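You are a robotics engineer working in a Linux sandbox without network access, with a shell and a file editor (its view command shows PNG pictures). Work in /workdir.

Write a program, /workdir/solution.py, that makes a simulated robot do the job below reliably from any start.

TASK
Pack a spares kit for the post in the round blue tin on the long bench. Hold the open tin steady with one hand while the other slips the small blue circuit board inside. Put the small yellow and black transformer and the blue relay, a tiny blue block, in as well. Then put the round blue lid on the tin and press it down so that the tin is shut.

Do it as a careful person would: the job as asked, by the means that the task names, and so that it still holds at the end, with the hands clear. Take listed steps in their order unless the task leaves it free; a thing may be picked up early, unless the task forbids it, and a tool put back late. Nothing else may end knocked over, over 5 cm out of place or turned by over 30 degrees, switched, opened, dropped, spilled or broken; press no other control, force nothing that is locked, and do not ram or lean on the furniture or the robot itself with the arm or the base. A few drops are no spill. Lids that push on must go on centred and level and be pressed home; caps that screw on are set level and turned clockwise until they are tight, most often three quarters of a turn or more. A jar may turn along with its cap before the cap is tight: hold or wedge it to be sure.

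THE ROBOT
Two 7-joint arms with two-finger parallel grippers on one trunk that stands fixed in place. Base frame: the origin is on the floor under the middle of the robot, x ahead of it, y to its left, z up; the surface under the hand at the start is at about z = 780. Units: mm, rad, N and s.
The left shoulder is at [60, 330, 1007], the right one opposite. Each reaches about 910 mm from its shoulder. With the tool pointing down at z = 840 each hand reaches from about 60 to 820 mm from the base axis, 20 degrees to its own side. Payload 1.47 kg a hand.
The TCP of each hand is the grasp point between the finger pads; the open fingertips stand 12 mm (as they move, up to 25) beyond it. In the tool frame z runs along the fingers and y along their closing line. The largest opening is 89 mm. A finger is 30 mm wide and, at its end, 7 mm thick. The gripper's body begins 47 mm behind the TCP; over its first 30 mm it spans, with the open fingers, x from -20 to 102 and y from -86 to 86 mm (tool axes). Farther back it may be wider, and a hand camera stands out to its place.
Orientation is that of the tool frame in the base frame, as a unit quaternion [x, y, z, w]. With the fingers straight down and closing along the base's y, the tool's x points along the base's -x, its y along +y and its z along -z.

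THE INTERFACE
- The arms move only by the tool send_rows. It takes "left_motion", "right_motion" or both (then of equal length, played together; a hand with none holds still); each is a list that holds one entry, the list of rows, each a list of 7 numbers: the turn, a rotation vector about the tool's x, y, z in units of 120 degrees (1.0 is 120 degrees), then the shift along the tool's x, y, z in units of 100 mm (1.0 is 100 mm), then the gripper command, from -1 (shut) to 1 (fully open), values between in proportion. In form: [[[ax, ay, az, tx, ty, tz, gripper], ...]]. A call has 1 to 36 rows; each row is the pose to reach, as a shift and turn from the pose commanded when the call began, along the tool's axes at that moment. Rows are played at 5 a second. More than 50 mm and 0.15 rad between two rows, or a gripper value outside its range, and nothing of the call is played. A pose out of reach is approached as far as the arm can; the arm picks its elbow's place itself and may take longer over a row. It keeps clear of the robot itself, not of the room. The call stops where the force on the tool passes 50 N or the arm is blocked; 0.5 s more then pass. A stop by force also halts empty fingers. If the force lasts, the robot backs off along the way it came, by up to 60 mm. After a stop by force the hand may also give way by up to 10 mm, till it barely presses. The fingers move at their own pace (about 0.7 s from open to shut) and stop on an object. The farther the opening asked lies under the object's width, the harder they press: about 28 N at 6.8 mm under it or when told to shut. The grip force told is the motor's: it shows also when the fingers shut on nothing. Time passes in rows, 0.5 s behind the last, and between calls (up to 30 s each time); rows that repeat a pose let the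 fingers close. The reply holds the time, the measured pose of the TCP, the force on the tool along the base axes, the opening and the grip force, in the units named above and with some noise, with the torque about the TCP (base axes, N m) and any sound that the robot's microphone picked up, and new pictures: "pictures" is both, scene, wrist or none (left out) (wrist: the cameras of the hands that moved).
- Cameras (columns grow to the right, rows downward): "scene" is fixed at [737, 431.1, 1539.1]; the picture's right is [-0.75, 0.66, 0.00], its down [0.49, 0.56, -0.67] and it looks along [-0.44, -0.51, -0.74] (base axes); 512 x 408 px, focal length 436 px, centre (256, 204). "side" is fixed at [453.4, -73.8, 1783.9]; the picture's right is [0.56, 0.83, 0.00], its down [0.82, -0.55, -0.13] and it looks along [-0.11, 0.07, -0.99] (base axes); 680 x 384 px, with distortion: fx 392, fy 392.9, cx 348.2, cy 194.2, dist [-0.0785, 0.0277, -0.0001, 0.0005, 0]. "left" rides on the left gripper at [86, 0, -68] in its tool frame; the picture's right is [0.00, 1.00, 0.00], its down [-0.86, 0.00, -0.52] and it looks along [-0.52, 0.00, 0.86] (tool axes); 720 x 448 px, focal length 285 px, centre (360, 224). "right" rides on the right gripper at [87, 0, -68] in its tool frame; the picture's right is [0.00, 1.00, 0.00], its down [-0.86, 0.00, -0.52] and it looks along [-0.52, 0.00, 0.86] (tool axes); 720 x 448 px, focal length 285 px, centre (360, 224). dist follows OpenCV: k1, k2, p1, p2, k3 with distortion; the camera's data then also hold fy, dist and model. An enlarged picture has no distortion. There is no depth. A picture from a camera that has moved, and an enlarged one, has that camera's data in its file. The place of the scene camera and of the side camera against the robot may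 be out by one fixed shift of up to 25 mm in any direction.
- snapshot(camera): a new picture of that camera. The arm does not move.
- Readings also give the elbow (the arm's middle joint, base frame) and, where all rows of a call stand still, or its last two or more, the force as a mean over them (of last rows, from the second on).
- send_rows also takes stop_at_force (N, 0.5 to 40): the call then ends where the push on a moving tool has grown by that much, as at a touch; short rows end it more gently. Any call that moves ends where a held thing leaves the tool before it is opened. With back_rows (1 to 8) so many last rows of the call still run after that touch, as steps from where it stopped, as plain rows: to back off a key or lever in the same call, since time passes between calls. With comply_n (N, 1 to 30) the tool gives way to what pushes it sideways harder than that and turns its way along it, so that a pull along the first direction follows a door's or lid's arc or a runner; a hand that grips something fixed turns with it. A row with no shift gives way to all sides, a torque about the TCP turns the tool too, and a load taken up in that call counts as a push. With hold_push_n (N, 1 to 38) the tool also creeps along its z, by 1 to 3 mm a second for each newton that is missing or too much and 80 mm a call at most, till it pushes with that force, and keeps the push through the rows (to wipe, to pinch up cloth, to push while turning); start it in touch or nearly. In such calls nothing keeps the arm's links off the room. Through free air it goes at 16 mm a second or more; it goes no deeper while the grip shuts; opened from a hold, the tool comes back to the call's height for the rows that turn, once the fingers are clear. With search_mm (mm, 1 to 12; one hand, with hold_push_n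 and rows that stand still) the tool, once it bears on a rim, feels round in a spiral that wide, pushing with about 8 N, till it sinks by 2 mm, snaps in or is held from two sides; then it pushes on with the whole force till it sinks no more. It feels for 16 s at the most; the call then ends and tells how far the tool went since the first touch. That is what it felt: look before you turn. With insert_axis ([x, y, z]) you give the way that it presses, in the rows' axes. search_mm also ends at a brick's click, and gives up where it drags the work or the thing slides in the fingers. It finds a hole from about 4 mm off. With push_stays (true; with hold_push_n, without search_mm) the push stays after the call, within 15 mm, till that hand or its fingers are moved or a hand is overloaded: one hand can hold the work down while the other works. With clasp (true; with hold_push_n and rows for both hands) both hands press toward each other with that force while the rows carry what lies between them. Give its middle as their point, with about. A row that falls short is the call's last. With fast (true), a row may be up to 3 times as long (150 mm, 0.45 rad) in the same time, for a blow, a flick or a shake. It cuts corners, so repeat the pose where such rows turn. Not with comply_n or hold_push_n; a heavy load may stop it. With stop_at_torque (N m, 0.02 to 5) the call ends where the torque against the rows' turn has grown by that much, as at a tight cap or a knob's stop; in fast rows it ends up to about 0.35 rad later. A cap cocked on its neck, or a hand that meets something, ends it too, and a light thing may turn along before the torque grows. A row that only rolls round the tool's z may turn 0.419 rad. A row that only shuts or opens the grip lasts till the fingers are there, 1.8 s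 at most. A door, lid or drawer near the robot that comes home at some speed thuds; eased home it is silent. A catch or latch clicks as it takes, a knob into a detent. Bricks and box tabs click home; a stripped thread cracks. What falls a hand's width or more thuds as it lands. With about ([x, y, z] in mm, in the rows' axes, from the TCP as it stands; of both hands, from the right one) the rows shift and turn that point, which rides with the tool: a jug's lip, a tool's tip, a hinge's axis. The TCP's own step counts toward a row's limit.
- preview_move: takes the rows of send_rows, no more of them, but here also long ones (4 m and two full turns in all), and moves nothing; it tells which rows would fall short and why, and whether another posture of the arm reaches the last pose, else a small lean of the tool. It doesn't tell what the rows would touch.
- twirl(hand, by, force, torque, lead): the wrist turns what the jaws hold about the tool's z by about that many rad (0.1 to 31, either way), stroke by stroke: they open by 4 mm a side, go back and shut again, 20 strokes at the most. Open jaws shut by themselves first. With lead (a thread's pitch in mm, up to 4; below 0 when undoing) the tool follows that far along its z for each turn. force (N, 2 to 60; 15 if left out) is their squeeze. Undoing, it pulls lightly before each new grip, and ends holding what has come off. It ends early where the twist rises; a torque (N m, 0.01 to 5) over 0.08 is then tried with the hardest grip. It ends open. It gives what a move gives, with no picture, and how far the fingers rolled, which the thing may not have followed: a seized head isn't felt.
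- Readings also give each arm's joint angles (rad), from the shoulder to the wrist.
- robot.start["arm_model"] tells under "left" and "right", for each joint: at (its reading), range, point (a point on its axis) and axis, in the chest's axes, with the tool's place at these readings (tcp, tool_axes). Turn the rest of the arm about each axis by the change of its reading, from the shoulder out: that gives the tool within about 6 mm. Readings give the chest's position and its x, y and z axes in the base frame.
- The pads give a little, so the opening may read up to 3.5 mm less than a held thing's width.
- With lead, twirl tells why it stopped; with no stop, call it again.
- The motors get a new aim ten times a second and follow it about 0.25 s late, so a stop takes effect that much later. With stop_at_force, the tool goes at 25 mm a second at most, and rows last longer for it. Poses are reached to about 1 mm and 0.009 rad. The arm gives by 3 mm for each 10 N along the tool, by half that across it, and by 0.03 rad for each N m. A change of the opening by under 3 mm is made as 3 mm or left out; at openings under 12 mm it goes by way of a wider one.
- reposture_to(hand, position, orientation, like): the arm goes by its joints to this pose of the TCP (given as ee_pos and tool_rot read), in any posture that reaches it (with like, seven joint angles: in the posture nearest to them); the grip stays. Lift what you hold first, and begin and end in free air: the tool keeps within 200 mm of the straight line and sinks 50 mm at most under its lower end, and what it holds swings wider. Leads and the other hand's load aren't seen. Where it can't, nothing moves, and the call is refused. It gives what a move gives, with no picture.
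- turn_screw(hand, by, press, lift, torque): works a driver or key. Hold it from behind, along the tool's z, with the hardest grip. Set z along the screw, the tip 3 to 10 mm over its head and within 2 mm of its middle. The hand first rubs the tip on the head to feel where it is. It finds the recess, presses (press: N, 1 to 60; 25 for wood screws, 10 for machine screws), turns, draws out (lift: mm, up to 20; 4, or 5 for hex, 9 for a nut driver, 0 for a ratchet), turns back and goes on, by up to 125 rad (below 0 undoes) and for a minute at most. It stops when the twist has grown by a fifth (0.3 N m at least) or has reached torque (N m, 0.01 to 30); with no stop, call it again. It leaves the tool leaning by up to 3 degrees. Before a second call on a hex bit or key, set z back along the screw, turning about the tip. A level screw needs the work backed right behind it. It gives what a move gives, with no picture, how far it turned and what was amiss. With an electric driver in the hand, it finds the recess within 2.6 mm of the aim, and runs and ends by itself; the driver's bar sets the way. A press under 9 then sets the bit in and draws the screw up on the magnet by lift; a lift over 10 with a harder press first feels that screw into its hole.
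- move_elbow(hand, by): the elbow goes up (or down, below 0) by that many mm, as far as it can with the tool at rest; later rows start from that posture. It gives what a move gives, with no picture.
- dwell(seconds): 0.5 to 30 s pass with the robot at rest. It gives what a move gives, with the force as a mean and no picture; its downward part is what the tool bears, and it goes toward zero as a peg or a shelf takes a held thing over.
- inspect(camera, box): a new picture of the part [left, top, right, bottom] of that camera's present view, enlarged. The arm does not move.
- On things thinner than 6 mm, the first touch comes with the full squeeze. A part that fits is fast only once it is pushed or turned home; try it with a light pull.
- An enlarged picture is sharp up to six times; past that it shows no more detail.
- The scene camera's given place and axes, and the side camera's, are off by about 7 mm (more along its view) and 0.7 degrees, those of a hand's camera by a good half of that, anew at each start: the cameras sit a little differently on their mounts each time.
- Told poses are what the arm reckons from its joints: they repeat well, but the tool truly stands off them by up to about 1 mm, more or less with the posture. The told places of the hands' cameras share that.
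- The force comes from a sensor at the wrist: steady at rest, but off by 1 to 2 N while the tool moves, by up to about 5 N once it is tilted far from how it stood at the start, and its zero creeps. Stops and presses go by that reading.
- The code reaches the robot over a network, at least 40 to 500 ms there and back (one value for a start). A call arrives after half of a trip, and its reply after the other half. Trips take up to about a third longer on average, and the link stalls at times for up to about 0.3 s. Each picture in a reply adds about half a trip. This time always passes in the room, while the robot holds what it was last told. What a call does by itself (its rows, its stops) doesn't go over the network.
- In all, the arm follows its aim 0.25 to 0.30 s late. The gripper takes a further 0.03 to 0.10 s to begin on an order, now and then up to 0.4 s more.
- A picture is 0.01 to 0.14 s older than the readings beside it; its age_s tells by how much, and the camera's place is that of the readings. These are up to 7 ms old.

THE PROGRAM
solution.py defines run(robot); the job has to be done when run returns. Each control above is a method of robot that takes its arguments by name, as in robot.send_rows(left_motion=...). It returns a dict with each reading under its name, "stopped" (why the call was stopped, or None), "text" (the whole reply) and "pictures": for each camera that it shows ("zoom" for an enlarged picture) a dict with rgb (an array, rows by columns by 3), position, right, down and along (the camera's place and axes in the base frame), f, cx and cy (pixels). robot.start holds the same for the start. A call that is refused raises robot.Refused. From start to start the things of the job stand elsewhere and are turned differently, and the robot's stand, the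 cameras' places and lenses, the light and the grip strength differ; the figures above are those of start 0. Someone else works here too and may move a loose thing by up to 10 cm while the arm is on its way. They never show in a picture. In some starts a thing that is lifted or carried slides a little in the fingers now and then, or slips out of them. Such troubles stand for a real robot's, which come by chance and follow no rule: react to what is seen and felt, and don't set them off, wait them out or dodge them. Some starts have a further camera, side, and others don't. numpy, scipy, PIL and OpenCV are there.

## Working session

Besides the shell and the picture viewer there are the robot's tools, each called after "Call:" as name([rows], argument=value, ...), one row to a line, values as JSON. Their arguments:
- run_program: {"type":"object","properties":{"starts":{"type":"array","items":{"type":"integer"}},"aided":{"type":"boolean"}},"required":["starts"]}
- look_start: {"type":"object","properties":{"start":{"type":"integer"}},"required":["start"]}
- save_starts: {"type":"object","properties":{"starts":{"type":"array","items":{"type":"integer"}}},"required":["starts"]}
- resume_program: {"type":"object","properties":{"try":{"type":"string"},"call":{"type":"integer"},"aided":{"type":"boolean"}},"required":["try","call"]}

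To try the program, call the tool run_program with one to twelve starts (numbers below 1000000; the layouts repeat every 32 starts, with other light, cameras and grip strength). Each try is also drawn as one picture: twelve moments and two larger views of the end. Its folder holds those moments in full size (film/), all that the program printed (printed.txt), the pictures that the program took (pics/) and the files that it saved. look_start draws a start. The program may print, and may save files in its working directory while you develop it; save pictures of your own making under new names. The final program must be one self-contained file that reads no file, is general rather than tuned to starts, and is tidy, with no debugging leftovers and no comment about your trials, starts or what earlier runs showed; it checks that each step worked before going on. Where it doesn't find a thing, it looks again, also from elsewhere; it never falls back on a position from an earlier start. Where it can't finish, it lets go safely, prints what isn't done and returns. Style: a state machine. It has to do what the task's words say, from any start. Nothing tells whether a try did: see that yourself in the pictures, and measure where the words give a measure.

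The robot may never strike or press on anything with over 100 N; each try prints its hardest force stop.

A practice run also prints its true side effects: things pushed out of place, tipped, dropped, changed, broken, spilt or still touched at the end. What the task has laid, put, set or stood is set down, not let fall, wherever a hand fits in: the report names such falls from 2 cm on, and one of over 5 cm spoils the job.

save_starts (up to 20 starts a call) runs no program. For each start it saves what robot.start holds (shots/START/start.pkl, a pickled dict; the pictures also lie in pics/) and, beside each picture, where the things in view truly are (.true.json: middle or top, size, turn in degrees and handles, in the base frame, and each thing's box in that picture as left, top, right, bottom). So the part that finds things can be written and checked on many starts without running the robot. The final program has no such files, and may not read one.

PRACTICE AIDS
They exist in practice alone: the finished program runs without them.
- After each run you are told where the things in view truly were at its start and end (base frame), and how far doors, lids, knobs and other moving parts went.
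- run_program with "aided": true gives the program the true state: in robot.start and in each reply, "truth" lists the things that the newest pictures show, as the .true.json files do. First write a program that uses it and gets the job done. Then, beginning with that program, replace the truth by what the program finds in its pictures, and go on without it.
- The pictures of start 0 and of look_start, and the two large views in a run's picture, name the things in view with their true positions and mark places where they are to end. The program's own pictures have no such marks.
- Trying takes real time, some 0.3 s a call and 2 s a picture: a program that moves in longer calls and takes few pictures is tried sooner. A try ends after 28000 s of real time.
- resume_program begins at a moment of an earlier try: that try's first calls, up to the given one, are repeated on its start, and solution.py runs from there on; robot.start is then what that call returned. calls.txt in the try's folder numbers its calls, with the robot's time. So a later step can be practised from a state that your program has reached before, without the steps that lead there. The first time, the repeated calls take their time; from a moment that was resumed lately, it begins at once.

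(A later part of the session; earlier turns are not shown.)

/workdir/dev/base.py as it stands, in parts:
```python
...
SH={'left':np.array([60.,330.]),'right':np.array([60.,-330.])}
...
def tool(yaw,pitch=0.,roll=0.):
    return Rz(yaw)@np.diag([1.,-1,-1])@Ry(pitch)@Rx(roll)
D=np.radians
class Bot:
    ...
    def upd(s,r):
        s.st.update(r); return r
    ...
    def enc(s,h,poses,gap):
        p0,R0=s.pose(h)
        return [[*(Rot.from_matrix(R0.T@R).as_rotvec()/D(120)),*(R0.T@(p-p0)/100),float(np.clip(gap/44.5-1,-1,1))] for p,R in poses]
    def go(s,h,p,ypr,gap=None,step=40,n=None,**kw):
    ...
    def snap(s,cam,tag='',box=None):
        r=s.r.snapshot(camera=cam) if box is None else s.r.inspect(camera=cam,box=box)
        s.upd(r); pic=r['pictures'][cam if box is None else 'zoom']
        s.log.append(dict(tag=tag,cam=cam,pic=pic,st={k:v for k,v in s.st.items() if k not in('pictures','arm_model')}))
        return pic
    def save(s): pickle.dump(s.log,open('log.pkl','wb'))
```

Call:
resume_program(try="005_start0", call=13, aided=true)

```text
start 0: the program ran to its end; ended at 96 s after 58 calls; force stops 0; side effects: biscuit tin/cap is still touched; picture: runs/006_start0/film.png
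truly, at the start (base frame, mm): timing board middle [650.0, 22.0, 786.0], turned 148.0 degrees; biscuit tin middle [357.0, -101.0, 822.0], turned 85.0 degrees; transformer middle [542.0, 3.0, 795.0], turned -137.0 degrees; relay middle [531.0, -249.0, 790.0], turned -113.0 degrees; yellow pot middle [400.0, -340.0, 830.0], turned 180.0 degrees; lid middle [400.0, 150.0, 797.0], turned 180.0 degrees
truly, at the end (base frame, mm): timing board middle [650.0, 22.0, 786.0], turned 148.0 degrees; biscuit tin middle [353.0, -95.0, 822.0], turned 85.0 degrees; transformer middle [542.0, 3.0, 795.0], turned -137.0 degrees; relay middle [531.0, -249.0, 790.0], turned -113.0 degrees; lid middle [353.0, -96.0, 873.0], turned -179.0 degrees; yellow pot middle [400.0, -340.0, 830.0], turned 180.0 degrees; power board middle [540.0, -630.0, 813.0], turned -87.0 degrees
3] F [-4.4, 4.9, 15.5] T [0.02, 0.02, 0.02] gap 21.3 28.2 t 77.2 None
left go [353.4 -96.4 895.9] [90.  0.  0.] -> [353.7 -97.3 896. ] [89.8 -0.1 -0.4] F [-4.2, 4.9, 18.1] T [0.02, 0.02, 0.0] gap 21.3 27.8 t 79.0 None
left go [353.7 -97.3 896. ] [90.  0.  0.] -> [354.2 -97.6 894.8] [90.2 -0.3  0.2] F [-3.9, 5.8, 23.0] T [0.05, 0.07, -0.03] gap 21.3 28.3 t 80.9 None
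left go [354.2 -97.6 894.8] [90.  0.  0.] -> [354.1 -97.8 894.7] [90.3  0.1 -0.1] F [-5.3, 7.2, 26.9] T [0.03, 0.1, 0.02] gap 21.3 27.5 t 82.7 None
left go [354.1 -97.8 894.7] [90.  0.  0.] -> [354.5 -98.6 894.5] [89.9  0.2  0. ] F [-5.5, 7.6, 30.1] T [0.07, 0.1, 0.03] gap 21.3 27.9 t 84.5 None
left go [354.5 -98.6 894.5] [90.  0.  0.] -> [354.5 -98.7 894.5] [89.9  0.1 -0.1] F [-6.8, 10.8, 37.3] T [0.09, 0.17, 0.04] gap 21.3 28.2 t 86.4 None
    [('biscuit tin', [355.0, -99.0, 822.0], 0, [780.0, 865.0]), ('lid', [355.0, -99.0, 868.0], 0, [851.0, 885.0])]
left go [354.5 -98.7 897.5] [90.  0.  0.] -> [354.6 -98.6 894.5] [89.8 -0.1  0.1] F [-5.3, 7.8, 31.4] T [0.2, -0.04, 0.0] gap 21.3 27.7 t 87.6 None
left go [354.6 -98.6 897.5] [90.  0.  0.] -> [354.6 -98.7 894.5] [89.8 -0.1  0.1] F [-3.8, 5.7, 26.1] T [0.03, -0.02, 0.02] gap 21.3 27.9 t 88.6 None
left go [354.6 -98.7 897.5] [90.  0.  0.] -> [354.6 -98.7 894.5] [90.  -0.1  0.1] F [-1.8, 2.9, 20.3] T [-0.04, -0.09, -0.22] gap 21.3 27.9 t 89.7 None
left go [354.6 -98.7 897.5] [90.  0.  0.] -> [354.6 -98.7 894.5] [90.2 -0.1  0.1] F [-0.3, -0.2, 14.1] T [-0.11, -0.17, -0.1] gap 21.3 28.4 t 90.7 None
left go [354.6 -98.7 897.5] [90.  0.  0.] -> [354.5 -98.7 894.5] [90.2  0.1  0.1] F [0.9, -2.2, 9.2] T [-0.26, -0.06, -0.02] gap 21.3 28.5 t 91.7 None
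left go [354.5 -98.7 897.5] [90.  0.  0.] -> [353.8 -96.7 893.9] [89.8  0.2  0.2] F [-0.1, -1.6, 4.6] T [-0.01, 0.01, 0.09] gap 21.3 27.9 t 92.8 None
     TEXT ['heard: pop'] ['heard']
left go [353.8 -96.7 896.9] [90.  0.  0.] -> [352.8 -95.4 894.6] [90.   0.2  0.2] F [0.3, -0.3, 2.7] T [0.01, -0.01, -0.12] gap 21.3 28.1 t 93.8 None
     TEXT ['heard: snap'] ['heard']
left go [352.8 -95.4 897.6] [90.  0.  0.] -> [352.6 -94.7 895.9] [90.3  0.3  0.3] F [0.2, 0.0, -1.0] T [0.0, 0.03, 0.0] gap 21.3 27.4 t 94.9 None
     TEXT ['heard: pop'] ['heard']
left go [352.6 -94.7 898.9] [90.  0.  0.] -> [352.8 -95.2 899.1] [89.8 -0.1 -0.1] F [-0.5, -0.1, -1.2] T [0.02, 0.04, -0.01] gap 21.3 27.8 t 95.9 None
    [('biscuit tin', [353.0, -95.0, 822.0], 0, [780.0, 865.0]), ('lid', [353.0, -96.0, 873.0], 0, [855.0, 891.0])]
```

```bash
cd /workdir; d=$(ls -d runs/* | tail -1); cut -c1-200 $d/printed.txt | grep -v '920\.\] ' | sed 's/\[90.  0.  0.\] -> //; s/left go //'
```

```text
OFFSET 2 0
[ 359. -101.  901.] [ 360.4 -100.9  903.7] [89.8 -0.   0.3] F [0.2, 0.2, 0.4] T [-0.05, 0.03, 0.02] gap 21.3 28.3 t 34.9 stopped in row 10 (left hand): the force on the tool c
     TEXT ["stopped in row 10 (left hand): the force on the tool changed by as much as was asked; the commanded pose now lies on the row's line, as far along as the tool got"] []
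    [0.2, 1.3, 0.2] [0.04, -0.08, 0.01]
    [('biscuit tin', [357.0, -101.0, 822.0], 0, [780.0, 865.0]), ('lid', [359.0, -102.0, 874.0], 4, [849.0, 900.0])]
OFFSET 0 2
[357. -99. 901.] [358.  -99.3 902. ] [90.   0.2 -0.4] F [-0.2, 0.4, 1.6] T [-0.03, -0.25, 0.02] gap 21.3 27.8 t 40.9 None
    [0.1, 0.0, 2.1] [-0.04, -0.24, 0.0]
    [('biscuit tin', [356.0, -101.0, 822.0], 0, [780.0, 865.0]), ('lid', [358.0, -100.0, 873.0], 3, [849.0, 896.0])]
OFFSET 3.5 0
[358.5 -99.  920. ] [359.2 -98.5 919.8] [89.9 -0.2  0.1] F [-0.2, 0.1, -1.4] T [-0.02, -0.02, 0.0] gap 21.3 27.4 t 44.2 None
[358.5 -99.  901. ] [358.5 -98.9 903.4] [89.8  0.2 -0.1] F [0.0, 0.8, 0.6] T [-0.06, -0.01, 0.04] gap 21.3 28.0 t 47.1 stopped in row 10 (left hand): the force on the tool cha
     TEXT ["stopped in row 10 (left hand): the force on the tool changed by as much as was asked; the commanded pose now lies on the row's line, as far along as the tool got"] []
    [-0.1, 0.7, 0.1] [-0.09, -0.06, 0.01]
    [('biscuit tin', [355.0, -99.0, 822.0], 0, [780.0, 865.0]), ('lid', [358.0, -99.0, 874.0], 4, [849.0, 900.0])]
[358.5 -99.  920. ] [358.  -98.9 920.3] [90.3  0.2 -0. ] F [0.1, 0.2, -1.1] T [-0.04, 0.01, 0.0] gap 21.3 27.7 t 49.4 None
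OFFSET 0 3.5
[355.  -95.5 920. ] [355.  -95.8 919.7] [89.8 -0.2  0.3] F [-0.1, 0.1, -1.1] T [-0.01, -0.01, -0.01] gap 21.3 28.3 t 50.4 None
[355.  -95.5 901. ] [355.7 -96.3 902.3] [89.8  0.1 -0.6] F [-0.5, -1.3, 2.2] T [0.04, -0.17, 0.03] gap 21.3 28.0 t 53.0 None
    [-0.6, -2.0, 2.3] [-0.01, -0.14, -0.01]
    [('biscuit tin', [354.0, -99.0, 822.0], 0, [780.0, 865.0]), ('lid', [355.0, -97.0, 873.0], 4, [847.0, 899.0])]
[355.  -95.5 920. ] [354.8 -93.9 918.3] [90.3 -0.3  0.3] F [0.3, 0.3, -1.2] T [-0.05, 0.03, 0.0] gap 21.3 27.8 t 55.3 None
OFFSET 6 0
[360. -96. 901.] [360.3 -96.8 908. ] [89.8  0.1 -0.1] F [0.0, 0.1, -0.9] T [-0.02, 0.0, 0.0] gap 21.3 28.2 t 58.7 stopped in row 9 (left hand): the force on the tool changed b
     TEXT ["stopped in row 9 (left hand): the force on the tool changed by as much as was asked; the commanded pose now lies on the row's line, as far along as the tool got"] []
    [-0.3, 0.0, -1.0] [-0.01, -0.05, 0.0]
    [('biscuit tin', [354.0, -96.0, 822.0], 0, [780.0, 865.0]), ('lid', [360.0, -97.0, 880.0], 4, [855.0, 905.0])]
OFFSET 0 6
[354. -90. 901.] [354.4 -90.2 904.3] [90.   0.1 -0.4] F [0.4, -0.2, 0.0] T [-0.06, -0.05, 0.0] gap 21.3 28.1 t 64.9 stopped in row 10 (left hand): the force on the tool change
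     TEXT ["stopped in row 10 (left hand): the force on the tool changed by as much as was asked; the commanded pose now lies on the row's line, as far along as the tool got"] []
    [0.2, 0.0, 0.1] [-0.05, -0.06, 0.01]
    [('biscuit tin', [353.0, -95.0, 822.0], 0, [780.0, 865.0]), ('lid', [354.0, -91.0, 876.0], 5, [847.0, 904.0])]
[353. -95. 890.] [352.5 -95.2 898.5] [89.8 -0.3 -0.6] F [-0.6, 0.8, 0.4] T [-0.02, -0.14, 0.01] gap 21.3 28.1 t 71.7 stopped in row 14 (left hand): the force on the tool chang
     TEXT ["stopped in row 14 (left hand): the force on the tool changed by as much as was asked; the commanded pose now lies on the row's line, as far along as the tool got"] []
[352.5 -95.2 898.5] [353.  -95.9 896.1] [90.2  0.   0.2] F [-1.1, 0.7, 5.8] T [0.02, -0.11, -0.04] gap 21.3 27.9 t 73.5 None
     TEXT ['heard: snap'] ['heard']
[353.  -95.9 896.1] [353.  -95.9 896.1] [90.2  0.   0.2] F [-2.4, 2.5, 9.9] T [0.0, -0.03, -0.01] gap 21.3 28.2 t 75.3 None
[353.  -95.9 896.1] [353.4 -96.4 895.9] [89.8  0.  -0.3] F [-4.4, 4.9, 15.5] T [0.02, 0.02, 0.02] gap 21.3 28.2 t 77.2 None
[353.4 -96.4 895.9] [353.7 -97.3 896. ] [89.8 -0.1 -0.4] F [-4.2, 4.9, 18.1] T [0.02, 0.02, 0.0] gap 21.3 27.8 t 79.0 None
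[353.7 -97.3 896. ] [354.2 -97.6 894.8] [90.2 -0.3  0.2] F [-3.9, 5.8, 23.0] T [0.05, 0.07, -0.03] gap 21.3 28.3 t 80.9 None
[354.2 -97.6 894.8] [354.1 -97.8 894.7] [90.3  0.1 -0.1] F [-5.3, 7.2, 26.9] T [0.03, 0.1, 0.02] gap 21.3 27.5 t 82.7 None
[354.1 -97.8 894.7] [354.5 -98.6 894.5] [89.9  0.2  0. ] F [-5.5, 7.6, 30.1] T [0.07, 0.1, 0.03] gap 21.3 27.9 t 84.5 None
[354.5 -98.6 894.5] [354.5 -98.7 894.5] [89.9  0.1 -0.1] F [-6.8, 10.8, 37.3] T [0.09, 0.17, 0.04] gap 21.3 28.2 t 86.4 None
    [('biscuit tin', [355.0, -99.0, 822.0], 0, [780.0, 865.0]), ('lid', [355.0, -99.0, 868.0], 0, [851.0, 885.0])]
[354.5 -98.7 897.5] [354.6 -98.6 894.5] [89.8 -0.1  0.1] F [-5.3, 7.8, 31.4] T [0.2, -0.04, 0.0] gap 21.3 27.7 t 87.6 None
[354.6 -98.6 897.5] [354.6 -98.7 894.5] [89.8 -0.1  0.1] F [-3.8, 5.7, 26.1] T [0.03, -0.02, 0.02] gap 21.3 27.9 t 88.6 None
[354.6 -98.7 897.5] [354.6 -98.7 894.5] [90.  -0.1  0.1] F [-1.8, 2.9, 20.3] T [-0.04, -0.09, -0.22] gap 21.3 27.9 t 89.7 None
[354.6 -98.7 897.5] [354.6 -98.7 894.5] [90.2 -0.1  0.1] F [-0.3, -0.2, 14.1] T [-0.11, -0.17, -0.1] gap 21.3 28.4 t 90.7 None
[354.6 -98.7 897.5] [354.5 -98.7 894.5] [90.2  0.1  0.1] F [0.9, -2.2, 9.2] T [-0.26, -0.06, -0.02] gap 21.3 28.5 t 91.7 None
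[354.5 -98.7 897.5] [353.8 -96.7 893.9] [89.8  0.2  0.2] F [-0.1, -1.6, 4.6] T [-0.01, 0.01, 0.09] gap 21.3 27.9 t 92.8 None
     TEXT ['heard: pop'] ['heard']
[353.8 -96.7 896.9] [352.8 -95.4 894.6] [90.   0.2  0.2] F [0.3, -0.3, 2.7] T [0.01, -0.01, -0.12] gap 21.3 28.1 t 93.8 None
     TEXT ['heard: snap'] ['heard']
[352.8 -95.4 897.6] [352.6 -94.7 895.9] [90.3  0.3  0.3] F [0.2, 0.0, -1.0] T [0.0, 0.03, 0.0] gap 21.3 27.4 t 94.9 None
     TEXT ['heard: pop'] ['heard']
[352.6 -94.7 898.9] [352.8 -95.2 899.1] [89.8 -0.1 -0.1] F [-0.5, -0.1, -1.2] T [0.02, 0.04, -0.01] gap 21.3 27.8 t 95.9 None
    [('biscuit tin', [353.0, -95.0, 822.0], 0, [780.0, 865.0]), ('lid', [353.0, -96.0, 873.0], 0, [855.0, 891.0])]
```

```bash
cd /workdir; cat > dev/e5.py <<'E'
def tr(b,n):
    return [t for t in b.st['truth'] if t['name']==n][0]
def show(b):
    b.snap('scene'); print('   ',[(t['name'],t['centre'],t['tilt'],t['foot_top_z']) for t in b.st['truth'] if t['name'] in('lid','biscuit tin')])
def play(b,h,P,**kw):
    r=b.upd(b.r.send_rows(**{h+'_motion':[[[float(x) for x in row] for row in b.enc(h,P,b.grip[h])]]},**kw))
    print('   play',r[h+'_ee_pos'],'F',r[h+'_force'],'T',r[h+'_torque'],r.get('heard'),(r['stopped'] or '')[:30]); return r
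def run(robot):
    b=Bot(robot); b.grip['left']=0
    Y=D(90); u=tool(Y)[:,1]
    def pose(t,off,low,tilt):
        R=Rot.from_rotvec(np.cross([0,0,1],u)*tilt).as_matrix()
        L=np.array([t[0],t[1],865+low])+u*(off+100)
        return L+R@(np.array([0,0,47.4])-100*u),R@tool(Y)
    for dx,dy in ((0,0),(3,0),(-3,0),(0,3),(0,-3),(4,4),(-4,-4)):
        b.snap('scene'); t=np.array(tr(b,'biscuit tin')['centre'])+[dx,dy,0]
        print('OFFSET',dx,dy,t)
        A=D(6)
        play(b,'left',[pose(t,7,12,A/2),pose(t,7,12,A),pose(t,7,12,A)])
        play(b,'left',[pose(t,7,z,A) for z in np.linspace(9,-6,6)])
        play(b,'left',[pose(t,o,-6,A) for o in np.linspace(5,-6,6)])
        play(b,'left',[pose(t,-6,-6,a) for a in np.linspace(A,0,7)[1:]])
        play(b,'left',[pose(t,-4.5,z,0) for z in np.linspace(-6,-12,4)])
        show(b)
        play(b,'left',[pose(t,-4.5,z,0) for z in np.linspace(-8,12,5)])
E
cat dev/base.py dev/e5.py > solution.py
```

```text
(no output)
```

Call:
resume_program(try="005_start0", call=13, aided=true)

```text
start 0: the program ran to its end; ended at 102 s after 56 calls; force stops 0; side effects: biscuit tin/cap is still touched; picture: runs/007_start0/film.png
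truly, at the start (base frame, mm): timing board middle [650.0, 22.0, 786.0], turned 148.0 degrees; biscuit tin middle [357.0, -101.0, 822.0], turned 85.0 degrees; transformer middle [542.0, 3.0, 795.0], turned -137.0 degrees; relay middle [531.0, -249.0, 790.0], turned -113.0 degrees; yellow pot middle [400.0, -340.0, 830.0], turned 180.0 degrees; lid middle [400.0, 150.0, 797.0], turned 180.0 degrees
truly, at the end (base frame, mm): timing board middle [650.0, 22.0, 786.0], turned 148.0 degrees; biscuit tin middle [322.0, -105.0, 822.0], turned 86.0 degrees; transformer middle [542.0, 3.0, 795.0], turned -137.0 degrees; relay middle [531.0, -249.0, 790.0], turned -113.0 degrees; lid middle [323.0, -106.0, 894.0], turned -180.0 degrees; yellow pot middle [400.0, -340.0, 830.0], turned 180.0 degrees; power board middle [540.0, -630.0, 813.0], turned -87.0 degrees
 T [-0.01, -0.03, 0.0] None 
OFFSET 0 3 [ 342. -100.  822.]
   play [354.6, -100.1, 934.2] F [-0.1, 0.0, -1.2] T [-0.01, -0.03, 0.01] None 
   play [354.5, -100.4, 916.4] F [0.1, 0.0, -0.9] T [-0.01, 0.01, 0.01] None 
   play [341.8, -99.5, 916.8] F [0.5, 0.2, -0.9] T [-0.01, -0.08, 0.01] None 
   play [335.6, -100.0, 906.5] F [-0.3, 0.4, -1.0] T [-0.05, -0.07, 0.0] None 
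   play [337.1, -100.1, 900.0] F [-0.4, -0.1, -0.7] T [-0.03, -0.02, 0.0] None 
    [('biscuit tin', [337.0, -101.0, 822.0], 0, [780.0, 865.0]), ('lid', [337.0, -101.0, 870.0], 1, [852.0, 888.0])]
   play [338.3, -99.6, 924.2] F [-0.1, 0.3, -1.3] T [-0.05, -0.02, 0.0] None 
OFFSET 0 -3 [ 337. -104.  822.]
   play [349.2, -104.2, 935.3] F [0.1, 0.1, -1.1] T [-0.01, 0.0, 0.0] None 
   play [349.7, -104.2, 916.3] F [-0.2, 0.0, -0.9] T [0.0, -0.05, 0.01] None 
   play [336.6, -104.0, 916.2] F [0.9, 0.6, -0.8] T [0.01, -0.06, -0.01] None 
   play [330.8, -104.0, 906.6] F [0.0, 0.3, -1.1] T [-0.05, 0.01, 0.0] None 
   play [332.2, -104.0, 900.0] F [-0.3, 0.2, -1.0] T [-0.02, -0.02, 0.0] None 
    [('biscuit tin', [332.0, -104.0, 822.0], 0, [780.0, 865.0]), ('lid', [332.0, -104.0, 870.0], 1, [852.0, 889.0])]
   play [333.3, -103.6, 925.2] F [-0.1, 0.0, -1.5] T [0.01, -0.01, 0.0] None 
OFFSET 4 4 [ 336. -100.  822.]
   play [348.0, -100.1, 934.4] F [0.0, -0.1, -1.0] T [0.01, -0.01, 0.0] None 
   play [348.3, -100.7, 916.4] F [0.0, 0.2, -1.0] T [-0.03, -0.01, 0.01] None 
   play [335.6, -99.7, 916.6] F [0.9, -0.7, -1.2] T [-0.04, -0.02, 0.0] None 
   play [330.5, -100.2, 906.8] F [0.0, 0.2, -1.2] T [-0.04, 0.0, 0.0] None 
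   play [331.4, -100.5, 900.9] F [-0.2, -1.0, 0.3] T [-0.04, -0.01, 0.0] None 
    [('biscuit tin', [331.0, -102.0, 823.0], 0, [780.0, 865.0]), ('lid', [331.0, -101.0, 871.0], 2, [851.0, 891.0])]
   play [331.2, -98.5, 923.1] F [-0.3, 0.0, -1.3] T [0.0, -0.05, 0.0] None 
OFFSET -4 -4 [ 327. -105.  822.]
   play [339.7, -106.2, 934.8] F [-0.2, 0.2, -1.3] T [-0.04, -0.04, 0.0] None 
   play [339.1, -104.1, 916.9] F [0.1, 0.1, -0.7] T [0.0, -0.01, 0.0] None 
   play [327.2, -105.1, 916.5] F [1.3, 0.0, -0.9] T [0.01, -0.03, 0.0] None 
   play [320.6, -105.5, 906.9] F [0.1, 0.1, -0.8] T [-0.02, 0.01, 0.01] None 
   play [322.3, -104.6, 900.6] F [-0.3, -0.1, -0.8] T [-0.01, -0.02, 0.01] None 
    [('biscuit tin', [322.0, -105.0, 822.0], 0, [780.0, 865.0]), ('lid', [323.0, -105.0, 871.0], 1, [853.0, 888.0])]
   play [322.4, -105.2, 924.1] F [-0.2, 0.1, -1.3] T [-0.02, -0.03, 0.0] None
```

```bash
cd /workdir; d=$(ls -d runs/* | tail -1); cut -c1-200 $d/printed.txt
```

```text
OFFSET 0 0 [ 357. -101.  822.]
   play [369.3, -101.6, 935.6] F [0.0, 0.0, -1.2] T [-0.01, -0.01, 0.0] None 
   play [369.8, -100.6, 916.0] F [0.0, 0.1, -0.8] T [-0.01, -0.02, 0.01] None 
   play [356.6, -101.4, 917.4] F [1.0, 0.4, -1.1] T [-0.06, -0.02, 0.0] None 
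   play [350.6, -100.8, 906.2] F [0.2, 0.3, -1.0] T [-0.04, 0.03, 0.01] None 
   play [352.8, -101.4, 899.9] F [0.1, 0.1, -0.9] T [-0.01, 0.02, 0.01] None 
    [('biscuit tin', [353.0, -102.0, 822.0], 0, [780.0, 865.0]), ('lid', [353.0, -102.0, 870.0], 0, [852.0, 888.0])]
   play [352.2, -100.7, 924.6] F [-0.1, 0.1, -1.2] T [-0.02, -0.02, -0.01] None 
OFFSET 3 0 [ 355. -102.  822.]
   play [367.8, -102.1, 935.1] F [0.0, 0.3, -1.2] T [-0.04, -0.01, 0.0] None 
   play [367.6, -101.9, 915.7] F [-0.3, 0.2, -1.1] T [-0.05, -0.05, 0.01] None 
   play [354.4, -102.0, 917.0] F [0.4, 0.4, -0.8] T [-0.03, -0.06, 0.02] None 
   play [348.4, -101.5, 906.4] F [0.2, 0.1, -1.2] T [0.0, 0.0, 0.01] None 
   play [350.8, -103.1, 900.0] F [-0.4, 0.5, -0.9] T [-0.04, 0.0, 0.0] None 
    [('biscuit tin', [351.0, -103.0, 822.0], 0, [780.0, 865.0]), ('lid', [351.0, -104.0, 870.0], 1, [853.0, 888.0])]
   play [350.4, -101.4, 925.1] F [-0.1, 0.2, -1.2] T [-0.03, -0.01, 0.0] None 
OFFSET -3 0 [ 347. -102.  822.]
   play [359.2, -101.9, 934.2] F [-0.1, 0.2, -0.8] T [-0.03, -0.03, 0.01] None 
   play [359.4, -101.9, 916.9] F [0.2, -0.1, -1.2] T [0.0, 0.02, 0.01] None 
   play [346.8, -102.4, 917.0] F [0.8, 0.1, -1.2] T [0.03, -0.01, 0.01] None 
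   play [340.9, -101.8, 905.7] F [-0.3, 0.0, -1.3] T [-0.02, -0.05, 0.0] None 
   play [342.6, -102.3, 900.4] F [-0.2, 0.0, -1.1] T [-0.01, 0.02, 0.0] None 
    [('biscuit tin', [342.0, -103.0, 822.0], 0, [780.0, 865.0]), ('lid', [343.0, -103.0, 870.0], 0, [853.0, 888.0])]
   play [342.6, -101.8, 925.0] F [-0.2, 0.1, -1.0] T [-0.01, -0.03, 0.0] None 
OFFSET 0 3 [ 342. -100.  822.]
   play [354.6, -100.1, 934.2] F [-0.1, 0.0, -1.2] T [-0.01, -0.03, 0.01] None 
   play [354.5, -100.4, 916.4] F [0.1, 0.0, -0.9] T [-0.01, 0.01, 0.01] None 
   play [341.8, -99.5, 916.8] F [0.5, 0.2, -0.9] T [-0.01, -0.08, 0.01] None 
   play [335.6, -100.0, 906.5] F [-0.3, 0.4, -1.0] T [-0.05, -0.07, 0.0] None 
   play [337.1, -100.1, 900.0] F [-0.4, -0.1, -0.7] T [-0.03, -0.02, 0.0] None 
    [('biscuit tin', [337.0, -101.0, 822.0], 0, [780.0, 865.0]), ('lid', [337.0, -101.0, 870.0], 1, [852.0, 888.0])]
   play [338.3, -99.6, 924.2] F [-0.1, 0.3, -1.3] T [-0.05, -0.02, 0.0] None 
OFFSET 0 -3 [ 337. -104.  822.]
   play [349.2, -104.2, 935.3] F [0.1, 0.1, -1.1] T [-0.01, 0.0, 0.0] None 
   play [349.7, -104.2, 916.3] F [-0.2, 0.0, -0.9] T [0.0, -0.05, 0.01] None 
   play [336.6, -104.0, 916.2] F [0.9, 0.6, -0.8] T [0.01, -0.06, -0.01] None 
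   play [330.8, -104.0, 906.6] F [0.0, 0.3, -1.1] T [-0.05, 0.01, 0.0] None 
   play [332.2, -104.0, 900.0] F [-0.3, 0.2, -1.0] T [-0.02, -0.02, 0.0] None 
    [('biscuit tin', [332.0, -104.0, 822.0], 0, [780.0, 865.0]), ('lid', [332.0, -104.0, 870.0], 1, [852.0, 889.0])]
   play [333.3, -103.6, 925.2] F [-0.1, 0.0, -1.5] T [0.01, -0.01, 0.0] None 
OFFSET 4 4 [ 336. -100.  822.]
   play [348.0, -100.1, 934.4] F [0.0, -0.1, -1.0] T [0.01, -0.01, 0.0] None 
   play [348.3, -100.7, 916.4] F [0.0, 0.2, -1.0] T [-0.03, -0.01, 0.01] None 
   play [335.6, -99.7, 916.6] F [0.9, -0.7, -1.2] T [-0.04, -0.02, 0.0] None 
   play [330.5, -100.2, 906.8] F [0.0, 0.2, -1.2] T [-0.04, 0.0, 0.0] None 
   play [331.4, -100.5, 900.9] F [-0.2, -1.0, 0.3] T [-0.04, -0.01, 0.0] None 
    [('biscuit tin', [331.0, -102.0, 823.0], 0, [780.0, 865.0]), ('lid', [331.0, -101.0, 871.0], 2, [851.0, 891.0])]
   play [331.2, -98.5, 923.1] F [-0.3, 0.0, -1.3] T [0.0, -0.05, 0.0] None 
OFFSET -4 -4 [ 327. -105.  822.]
   play [339.7, -106.2, 934.8] F [-0.2, 0.2, -1.3] T [-0.04, -0.04, 0.0] None 
   play [339.1, -104.1, 916.9] F [0.1, 0.1, -0.7] T [0.0, -0.01, 0.0] None 
   play [327.2, -105.1, 916.5] F [1.3, 0.0, -0.9] T [0.01, -0.03, 0.0] None 
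   play [320.6, -105.5, 906.9] F [0.1, 0.1, -0.8] T [-0.02, 0.01, 0.01] None 
   play [322.3, -104.6, 900.6] F [-0.3, -0.1, -0.8] T [-0.01, -0.02, 0.01] None 
    [('biscuit tin', [322.0, -105.0, 822.0], 0, [780.0, 865.0]), ('lid', [323.0, -105.0, 871.0], 1, [853.0, 888.0])]
   play [322.4, -105.2, 924.1] F [-0.2, 0.1, -1.3] T [-0.02, -0.03, 0.0] None 
```

```bash
cd /workdir; cat > dev/e6.py <<'E'
def tr(b,n):
    return [t for t in b.st['truth'] if t['name']==n][0]
def show(b,*names):
    b.snap('scene'); print('   ',[(t['name'],t['centre'],t['yaw'],t['tilt'],t['foot_top_z']) for t in b.st['truth'] if t['name'] in names])
def run(robot):
    b=Bot(robot)
    t=np.array(tr(b,'biscuit tin')['centre']); bd=tr(b,'timing board'); c=bd['centre']
    b.go('left',[450,250,1050],[D(-30),0,0])
    ph=D(-125); e=np.array([np.cos(ph),np.sin(ph),0]); p=t+97.5*e; Y=ph+np.pi/2
    b.go('right',[p[0],p[1],1000],[Y,0,0],30)
    b.go('right',[p[0],p[1],905],[Y,0,0],30)
    b.go('right',[p[0],p[1],868],[Y,0,0],30,step=5,stop_at_force=4); b.snap('right','rim')
    b.go('right',[p[0],p[1],868],[Y,0,0],0,n=3); b.snap('right','pinch')
    r=b.upd(robot.dwell(seconds=1)); print(r['right_force'],r['right_torque'],r['right_finger_gap'],r['right_grip_force'])
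    show(b,'biscuit tin')
    Yb=D(bd['yaw']-180)
    b.go('left',[c[0],c[1],900],[Yb,0,0],76)
    b.go('left',[c[0],c[1],815],[Yb,0,0],76)
    b.go('left',[c[0],c[1],790],[Yb,0,0],76,step=2,stop_at_force=3)
    z=b.pose('left')[0][2]
    b.go('left',[c[0],c[1],z+5],[Yb,0,0],76,n=2)
    b.go('left',[c[0],c[1],z+5],[Yb,0,0],0,n=3)
    r=b.upd(robot.dwell(seconds=1)); print(r['left_force'],r['left_torque'],r['left_finger_gap'],r['left_grip_force'])
    b.go('left',[c[0],c[1],905],[Yb,0,0],step=20); b.snap('left','held'); show(b,'timing board')
    q=t-25*e; Yp=ph+np.pi
    b.go('left',[q[0],q[1],905],[Yp,0,0],step=25); b.snap('left','over'); show(b,'timing board')
    b.go('left',[q[0],q[1],820],[Yp,0,0],step=5,stop_at_force=4)
    b.go('left',[q[0],q[1],795],[Yp,0,0],step=2,stop_at_force=3); b.snap('left','in'); b.snap('scene','both'); b.snap('right','in');show(b,'timing board','biscuit tin')
    print(b.st['right_force'],b.st['right_ee_pos'])
    b.go('left',b.pose('left')[0],[Yp,0,0],72,n=2)
    b.go('left',[q[0],q[1],960],[Yp,0,0],step=15); b.snap('left','out'); show(b,'timing board','biscuit tin')
    b.go('right',[p[0],p[1],868],[Y,0,0],30,n=2)
    b.go('right',[p[0],p[1],960],[Y,0,0],30); show(b,'timing board','biscuit tin')
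    b.save()
E
cat dev/base.py dev/e6.py > solution.py
cat > dev/tags.py <<'E'
import pickle,numpy as np,cv2,sys,glob
d=sorted(glob.glob('/workdir/runs/*'))[-1] if len(sys.argv)<2 else sys.argv[1]
L=[l for l in pickle.load(open(d+'/log.pkl','rb')) if l['tag']]
ims=[cv2.putText(cv2.resize(l['pic']['rgb'][:,:,::-1],(600,373)),l['cam']+' '+l['tag'],(5,20),0,.6,(0,0,255),2) for l in L]
while len(ims)%3: ims.append(ims[0]*0)
cv2.imwrite('/workdir/v/a.png',np.vstack([np.hstack(ims[i:i+3]) for i in range(0,len(ims),3)]))
E
```

```text
(no output)
```

Call:
run_program(starts=[0], aided=true)

```text
start 0: the program ran to its end; ended at 50 s after 36 calls; force stops 0; side effects: none; picture: runs/008_start0/film.png
truly, at the start (base frame, mm): timing board middle [650.0, 22.0, 786.0], turned 148.0 degrees; biscuit tin middle [357.0, -101.0, 822.0], turned 85.0 degrees; transformer middle [542.0, 3.0, 795.0], turned -137.0 degrees; relay middle [531.0, -249.0, 790.0], turned -113.0 degrees; yellow pot middle [400.0, -340.0, 830.0], turned 180.0 degrees; lid middle [400.0, 150.0, 797.0], turned 180.0 degrees
truly, at the end (base frame, mm): timing board middle [372.0, -81.0, 790.0], turned -125.0 degrees; biscuit tin middle [353.0, -101.0, 822.0], turned 87.0 degrees; transformer middle [542.0, 3.0, 795.0], turned -137.0 degrees; relay middle [531.0, -249.0, 790.0], turned -113.0 degrees; yellow pot middle [400.0, -340.0, 830.0], turned 180.0 degrees; lid middle [400.0, 150.0, 797.0], turned 180.0 degrees
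t 26.1 stopped in row 11 (left hand): the force on the tool changed by as much as was asked; the commanded pose now lies on the row's line, as far along as the tool got
left go [650.   22.  801.8] [-32.   0.   0.] -> [650.2  22.4 802. ] [-31.6  -0.3   0.2] F [0.2, -0.1, 0.0] T [0.02, 0.03, 0.0] gap 75.9 0.1 t 27.2 None
left go [650.   22.  801.8] [-32.   0.   0.] -> [650.1  22.2 802.5] [-32.2  -0.    0. ] F [0.8, 0.1, 1.9] T [0.1, 0.07, -0.03] gap 59.9 27.8 t 28.9 None
[0.9, -0.1, 2.1] [0.12, 0.06, -0.03] 59.9 27.7
left go [650.  22. 905.] [-32.   0.   0.] -> [649.4  22.4 904.3] [-32.2   0.1  -0.2] F [-0.3, 0.4, -0.8] T [-0.05, -0.05, 0.0] gap 59.9 27.6 t 32.4 None
    [('timing board', [650.0, 22.0, 888.0], 147.0, 0, [882.0, 894.0])]
left go [371.3 -80.5 905. ] [55.  0.  0.] -> [372.3 -81.5 905.2] [55.  -0.1  0.1] F [0.0, 0.7, 0.3] T [-0.09, -0.01, 0.01] gap 59.9 27.8 t 35.8 None
    [('timing board', [373.0, -82.0, 888.0], -125.0, 0, [882.0, 894.0])]
left go [371.3 -80.5 820. ] [55.  0.  0.] -> [372.1 -81.  819.6] [55.  -0.  -0.3] F [0.4, 0.3, -0.1] T [-0.05, 0.07, 0.01] gap 59.9 27.8 t 40.4 None
left go [371.3 -80.5 795. ] [55.  0.  0.] -> [371.5 -81.  806.6] [55.  -0.1 -0.2] F [0.2, 0.3, 0.8] T [-0.09, 0.07, 0.0] gap 59.9 28.0 t 42.9 stopped in row 10 (left hand): the force on the tool changed by as much as was asked; the commanded pose now lies on the row's line, as far along as the tool got
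    [('timing board', [372.0, -81.0, 790.0], -125.0, 0, [784.0, 796.0]), ('biscuit tin', [353.0, -101.0, 822.0], 87.0, 0, [780.0, 865.0])]
[-0.1, -0.2, 0.1] [301.4, -180.7, 868.3]
left go [371.5 -81.  806.6] [55.  0.  0.] -> [371.4 -80.9 806.4] [55.   0.   0.3] F [-0.1, 0.3, 0.1] T [-0.05, -0.02, 0.01] gap 72.1 0.0 t 44.6 None
left go [371.3 -80.5 960. ] [55.  0.  0.] -> [371.4 -80.2 960.5] [55.   0.   0.3] F [-0.1, 0.2, -0.1] T [-0.02, -0.02, 0.01] gap 72.1 0.0 t 47.4 None
    [('timing board', [372.0, -81.0, 790.0], -125.0, 0, [784.0, 796.0]), ('biscuit tin', [353.0, -101.0, 822.0], 87.0, 0, [780.0, 865.0])]
right go [ 301.1 -180.9  868. ] [-35.   0.   0.] -> [ 301.4 -180.7  868.3] [-35.2   0.1   0. ] F [0.0, 0.1, -0.1] T [-0.01, 0.01, -0.01] gap 30.0 0.2 t 49.0 None
right go [ 301.1 -180.9  960. ] [-35.   0.   0.] -> [ 300.8 -181.8  959.5] [-34.7  -0.3   0. ] F [0.2, 0.0, 0.1] T [-0.01, 0.03, -0.01] gap 30.0 0.2 t 50.2 None
    [('timing board', [372.0, -81.0, 790.0], -125.0, 0, [784.0, 796.0]), ('biscuit tin', [353.0, -101.0, 822.0], 87.0, 0, [780.0, 865.0])]
```

```bash
cd /workdir; d=$(ls -d runs/* | tail -1); cut -c1-210 $d/printed.txt; python3 dev/tags.py
```

```text
left go [ 450  250 1050] [-30.   0.   0.] -> [ 450.6  250.8 1049.9] [-30.2   0.1  -0.3] F [-0.1, 0.4, 0.3] T [-0.05, -0.03, 0.0] gap 88.8 0.0 t 5.6 None
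right go [ 301.1 -180.9 1000. ] [-35.   0.   0.] -> [ 301.5 -181.1  999.9] [-34.9   0.1   0.1] F [0.0, 0.2, 0.0] T [-0.03, 0.0, 0.0] gap 30.5 0.0 t 12.7 None
right go [ 301.1 -180.9  905. ] [-35.   0.   0.] -> [ 300.7 -181.   904.7] [-34.6   0.1   0. ] F [0.1, 0.0, 0.2] T [0.0, 0.01, 0.0] gap 30.5 0.0 t 13.9 None
right go [ 301.1 -180.9  868. ] [-35.   0.   0.] -> [ 301.1 -180.8  868. ] [-35.2   0.1   0. ] F [-0.1, 0.1, 0.1] T [-0.02, -0.01, -0.01] gap 30.5 0.0 t 16.1 None
right go [ 301.1 -180.9  868. ] [-35.   0.   0.] -> [ 301.2 -180.8  868.3] [-35.2   0.1   0. ] F [-0.5, -0.7, 0.1] T [0.02, 0.02, -0.04] gap 5.7 27.7 t 17.5 None
[-0.5, -0.9, 0.1] [-0.02, -0.01, -0.03] 5.7 27.1
    [('biscuit tin', [353.0, -102.0, 822.0], 87.0, 0, [780.0, 865.0])]
left go [650.  22. 900.] [-32.   0.   0.] -> [650.3  21.2 901.7] [-32.   -0.1  -0.1] F [-0.1, 0.3, 0.3] T [-0.06, -0.03, 0.0] gap 75.9 0.0 t 21.9 None
left go [650.  22. 815.] [-32.   0.   0.] -> [649.6  22.3 814. ] [-32.    0.2   0.3] F [-0.3, 0.3, -0.2] T [-0.04, -0.04, 0.0] gap 75.9 0.0 t 23.3 None
left go [650.  22. 790.] [-32.   0.   0.] -> [650.1  21.9 796.8] [-32.2   0.2   0.1] F [-0.3, 0.2, 0.5] T [-0.07, -0.01, 0.01] gap 75.9 0.2 t 26.1 stopped in row 11 (left hand): the force on the tool changed by
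left go [650.   22.  801.8] [-32.   0.   0.] -> [650.2  22.4 802. ] [-31.6  -0.3   0.2] F [0.2, -0.1, 0.0] T [0.02, 0.03, 0.0] gap 75.9 0.1 t 27.2 None
left go [650.   22.  801.8] [-32.   0.   0.] -> [650.1  22.2 802.5] [-32.2  -0.    0. ] F [0.8, 0.1, 1.9] T [0.1, 0.07, -0.03] gap 59.9 27.8 t 28.9 None
[0.9, -0.1, 2.1] [0.12, 0.06, -0.03] 59.9 27.7
left go [650.  22. 905.] [-32.   0.   0.] -> [649.4  22.4 904.3] [-32.2   0.1  -0.2] F [-0.3, 0.4, -0.8] T [-0.05, -0.05, 0.0] gap 59.9 27.6 t 32.4 None
    [('timing board', [650.0, 22.0, 888.0], 147.0, 0, [882.0, 894.0])]
left go [371.3 -80.5 905. ] [55.  0.  0.] -> [372.3 -81.5 905.2] [55.  -0.1  0.1] F [0.0, 0.7, 0.3] T [-0.09, -0.01, 0.01] gap 59.9 27.8 t 35.8 None
    [('timing board', [373.0, -82.0, 888.0], -125.0, 0, [882.0, 894.0])]
left go [371.3 -80.5 820. ] [55.  0.  0.] -> [372.1 -81.  819.6] [55.  -0.  -0.3] F [0.4, 0.3, -0.1] T [-0.05, 0.07, 0.01] gap 59.9 27.8 t 40.4 None
left go [371.3 -80.5 795. ] [55.  0.  0.] -> [371.5 -81.  806.6] [55.  -0.1 -0.2] F [0.2, 0.3, 0.8] T [-0.09, 0.07, 0.0] gap 59.9 28.0 t 42.9 stopped in row 10 (left hand): the force on the tool changed by as m
    [('timing board', [372.0, -81.0, 790.0], -125.0, 0, [784.0, 796.0]), ('biscuit tin', [353.0, -101.0, 822.0], 87.0, 0, [780.0, 865.0])]
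[-0.1, -0.2, 0.1] [301.4, -180.7, 868.3]
left go [371.5 -81.  806.6] [55.  0.  0.] -> [371.4 -80.9 806.4] [55.   0.   0.3] F [-0.1, 0.3, 0.1] T [-0.05, -0.02, 0.01] gap 72.1 0.0 t 44.6 None
left go [371.3 -80.5 960. ] [55.  0.  0.] -> [371.4 -80.2 960.5] [55.   0.   0.3] F [-0.1, 0.2, -0.1] T [-0.02, -0.02, 0.01] gap 72.1 0.0 t 47.4 None
    [('timing board', [372.0, -81.0, 790.0], -125.0, 0, [784.0, 796.0]), ('biscuit tin', [353.0, -101.0, 822.0], 87.0, 0, [780.0, 865.0])]
right go [ 301.1 -180.9  868. ] [-35.   0.   0.] -> [ 301.4 -180.7  868.3] [-35.2   0.1   0. ] F [0.0, 0.1, -0.1] T [-0.01, 0.01, -0.01] gap 30.0 0.2 t 49.0 None
right go [ 301.1 -180.9  960. ] [-35.   0.   0.] -> [ 300.8 -181.8  959.5] [-34.7  -0.3   0. ] F [0.2, 0.0, 0.1] T [-0.01, 0.03, -0.01] gap 30.0 0.2 t 50.2 None
    [('timing board', [372.0, -81.0, 790.0], -125.0, 0, [784.0, 796.0]), ('biscuit tin', [353.0, -101.0, 822.0], 87.0, 0, [780.0, 865.0])]
```

View /workdir/v/a.png

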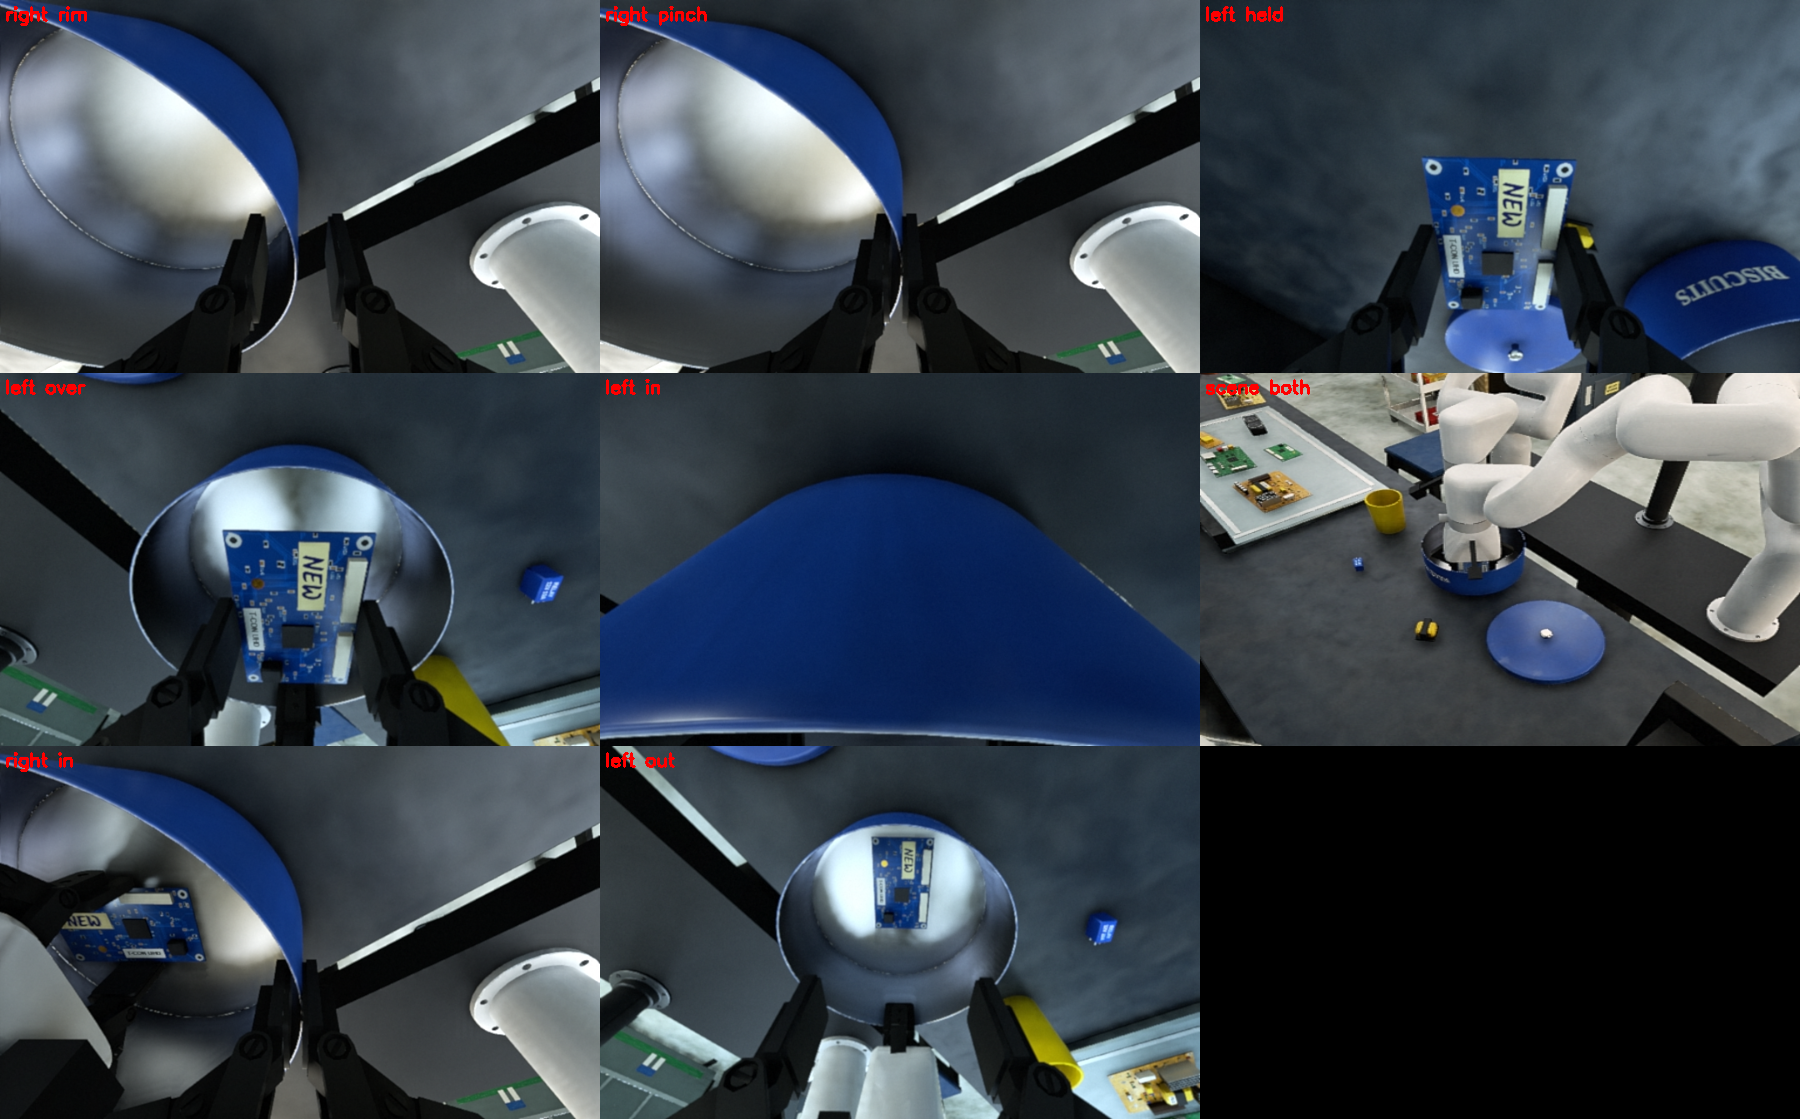

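```bash
cd /workdir; cat > dev/e7.py <<'E'
def run(robot):
    import builtins
    b=Bot(robot)
    for h in SH: b.log.append(dict(tag='start',cam=h,pic=robot.start['pictures'][h],st={k:v for k,v in b.st.items() if k not in('pictures','arm_model')}))
    T={}
    def upd():
        for t in b.st['truth']:
            if t['centre'][2]!=806: T[t['name']]=t
    upd()
    sg={'left':1,'right':-1}
    def look(h,p,yaw,tag):
        b.go(h,p,[yaw,0,0]); b.snap(h,tag); upd()
    for h in SH: look(h,[420,150*sg[h],1120],np.pi,'A')
    b.go('right',[330,-400,1100],[D(140),0,0])
    for h in SH:
        s=sg[h]
        look(h,[580,100*s,1080],0,'B')
        t=T['biscuit tin']['centre']; az=b.az(h,t)
        look(h,[t[0],t[1],1000],az-s*D(110),'cal0')
        look(h,[t[0],t[1],1000],az,'cal1')
        look(h,[t[0],t[1],1000],az+s*D(110),'cal2')
        look(h,[t[0],t[1],930],az+s*D(55),'cal3')
        for n in ('timing board','transformer','relay','lid'):
            c=np.array(T[n]['centre'])
            if (c[1]>0)!=(h=='left'): continue
            az=b.az(h,c); d=0 if n=='lid' else 75
            look(h,[c[0]-d*np.cos(az),c[1]-d*np.sin(az),925],az,'nadir '+n)
            if n!='lid':
                y=D(T[n]['yaw']); y=y if np.cos(y-az)>0 else y+np.pi
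                look(h,[c[0],c[1],910],y,'hover '+n)
        b.go(h,[330,400*s,1100],[0,0,0])
    b.save()
E
cat dev/base.py dev/e7.py > solution.py; python3 - <<'E'
import pickle,numpy as np
from scipy.spatial.transform import Rotation as Rot
for s in range(0,12):
    d=pickle.load(open(f'/workdir/shots/{s}/start.pkl','rb'));P=d.get('pictures',d)
    o=[]
    for h in('left','right'):
        R=Rot.from_quat(d[h+'_tool_rot']).as_matrix();p=P[h]
        o+= [np.round(R.T@(p['position']-d[h+'_ee_pos']),1),np.round(R.T@p['along'],3)]
    print(s,*o)
E
```

```text
0 [ 85.9  -1.2 -67.9] [-0.517  0.001  0.856] [ 85.8   0.2 -68.4] [-0.518  0.001  0.856]
1 [ 86.4  -1.1 -67.7] [-0.516 -0.001  0.857] [ 85.8   0.  -68.6] [-0.516 -0.001  0.857]
2 [ 85.2   0.  -68.1] [-0.518 -0.001  0.855] [ 86.9   0.8 -68.7] [-0.518 -0.     0.855]
3 [ 86.4   1.1 -68.1] [-0.518 -0.     0.856] [ 87.5  -0.1 -68.7] [-0.517 -0.002  0.856]
4 [ 87.6  -0.1 -68. ] [-0.516 -0.003  0.857] [ 86.4  -0.9 -68.7] [-0.516 -0.002  0.857]
5 [ 86.7   1.4 -68. ] [-0.518  0.     0.856] [ 87.4  -0.1 -68.8] [-0.517  0.001  0.856]
6 [ 88.2   0.9 -67.8] [-0.518  0.002  0.856] [ 87.2  -0.6 -68.9] [-0.517  0.001  0.856]
7 [ 85.9   0.7 -67.9] [-0.516 -0.001  0.856] [ 87.1   0.7 -68.7] [-0.516 -0.001  0.856]
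8 [ 87.6   0.  -68. ] [-0.517  0.001  0.856] [ 86.6  -0.7 -68.8] [-0.517  0.001  0.856]
9 [ 87.6   0.  -68.1] [-0.516 -0.002  0.857] [ 86.4  -0.9 -68.4] [-0.516 -0.001  0.857]
10 [ 85.9  -0.  -67.9] [-0.518  0.001  0.855] [ 86.6   0.7 -68.4] [-0.519 -0.     0.855]
11 [ 85.3   0.3 -67.6] [-0.516  0.     0.856] [ 86.9   0.7 -68.9] [-0.518  0.     0.856]
```

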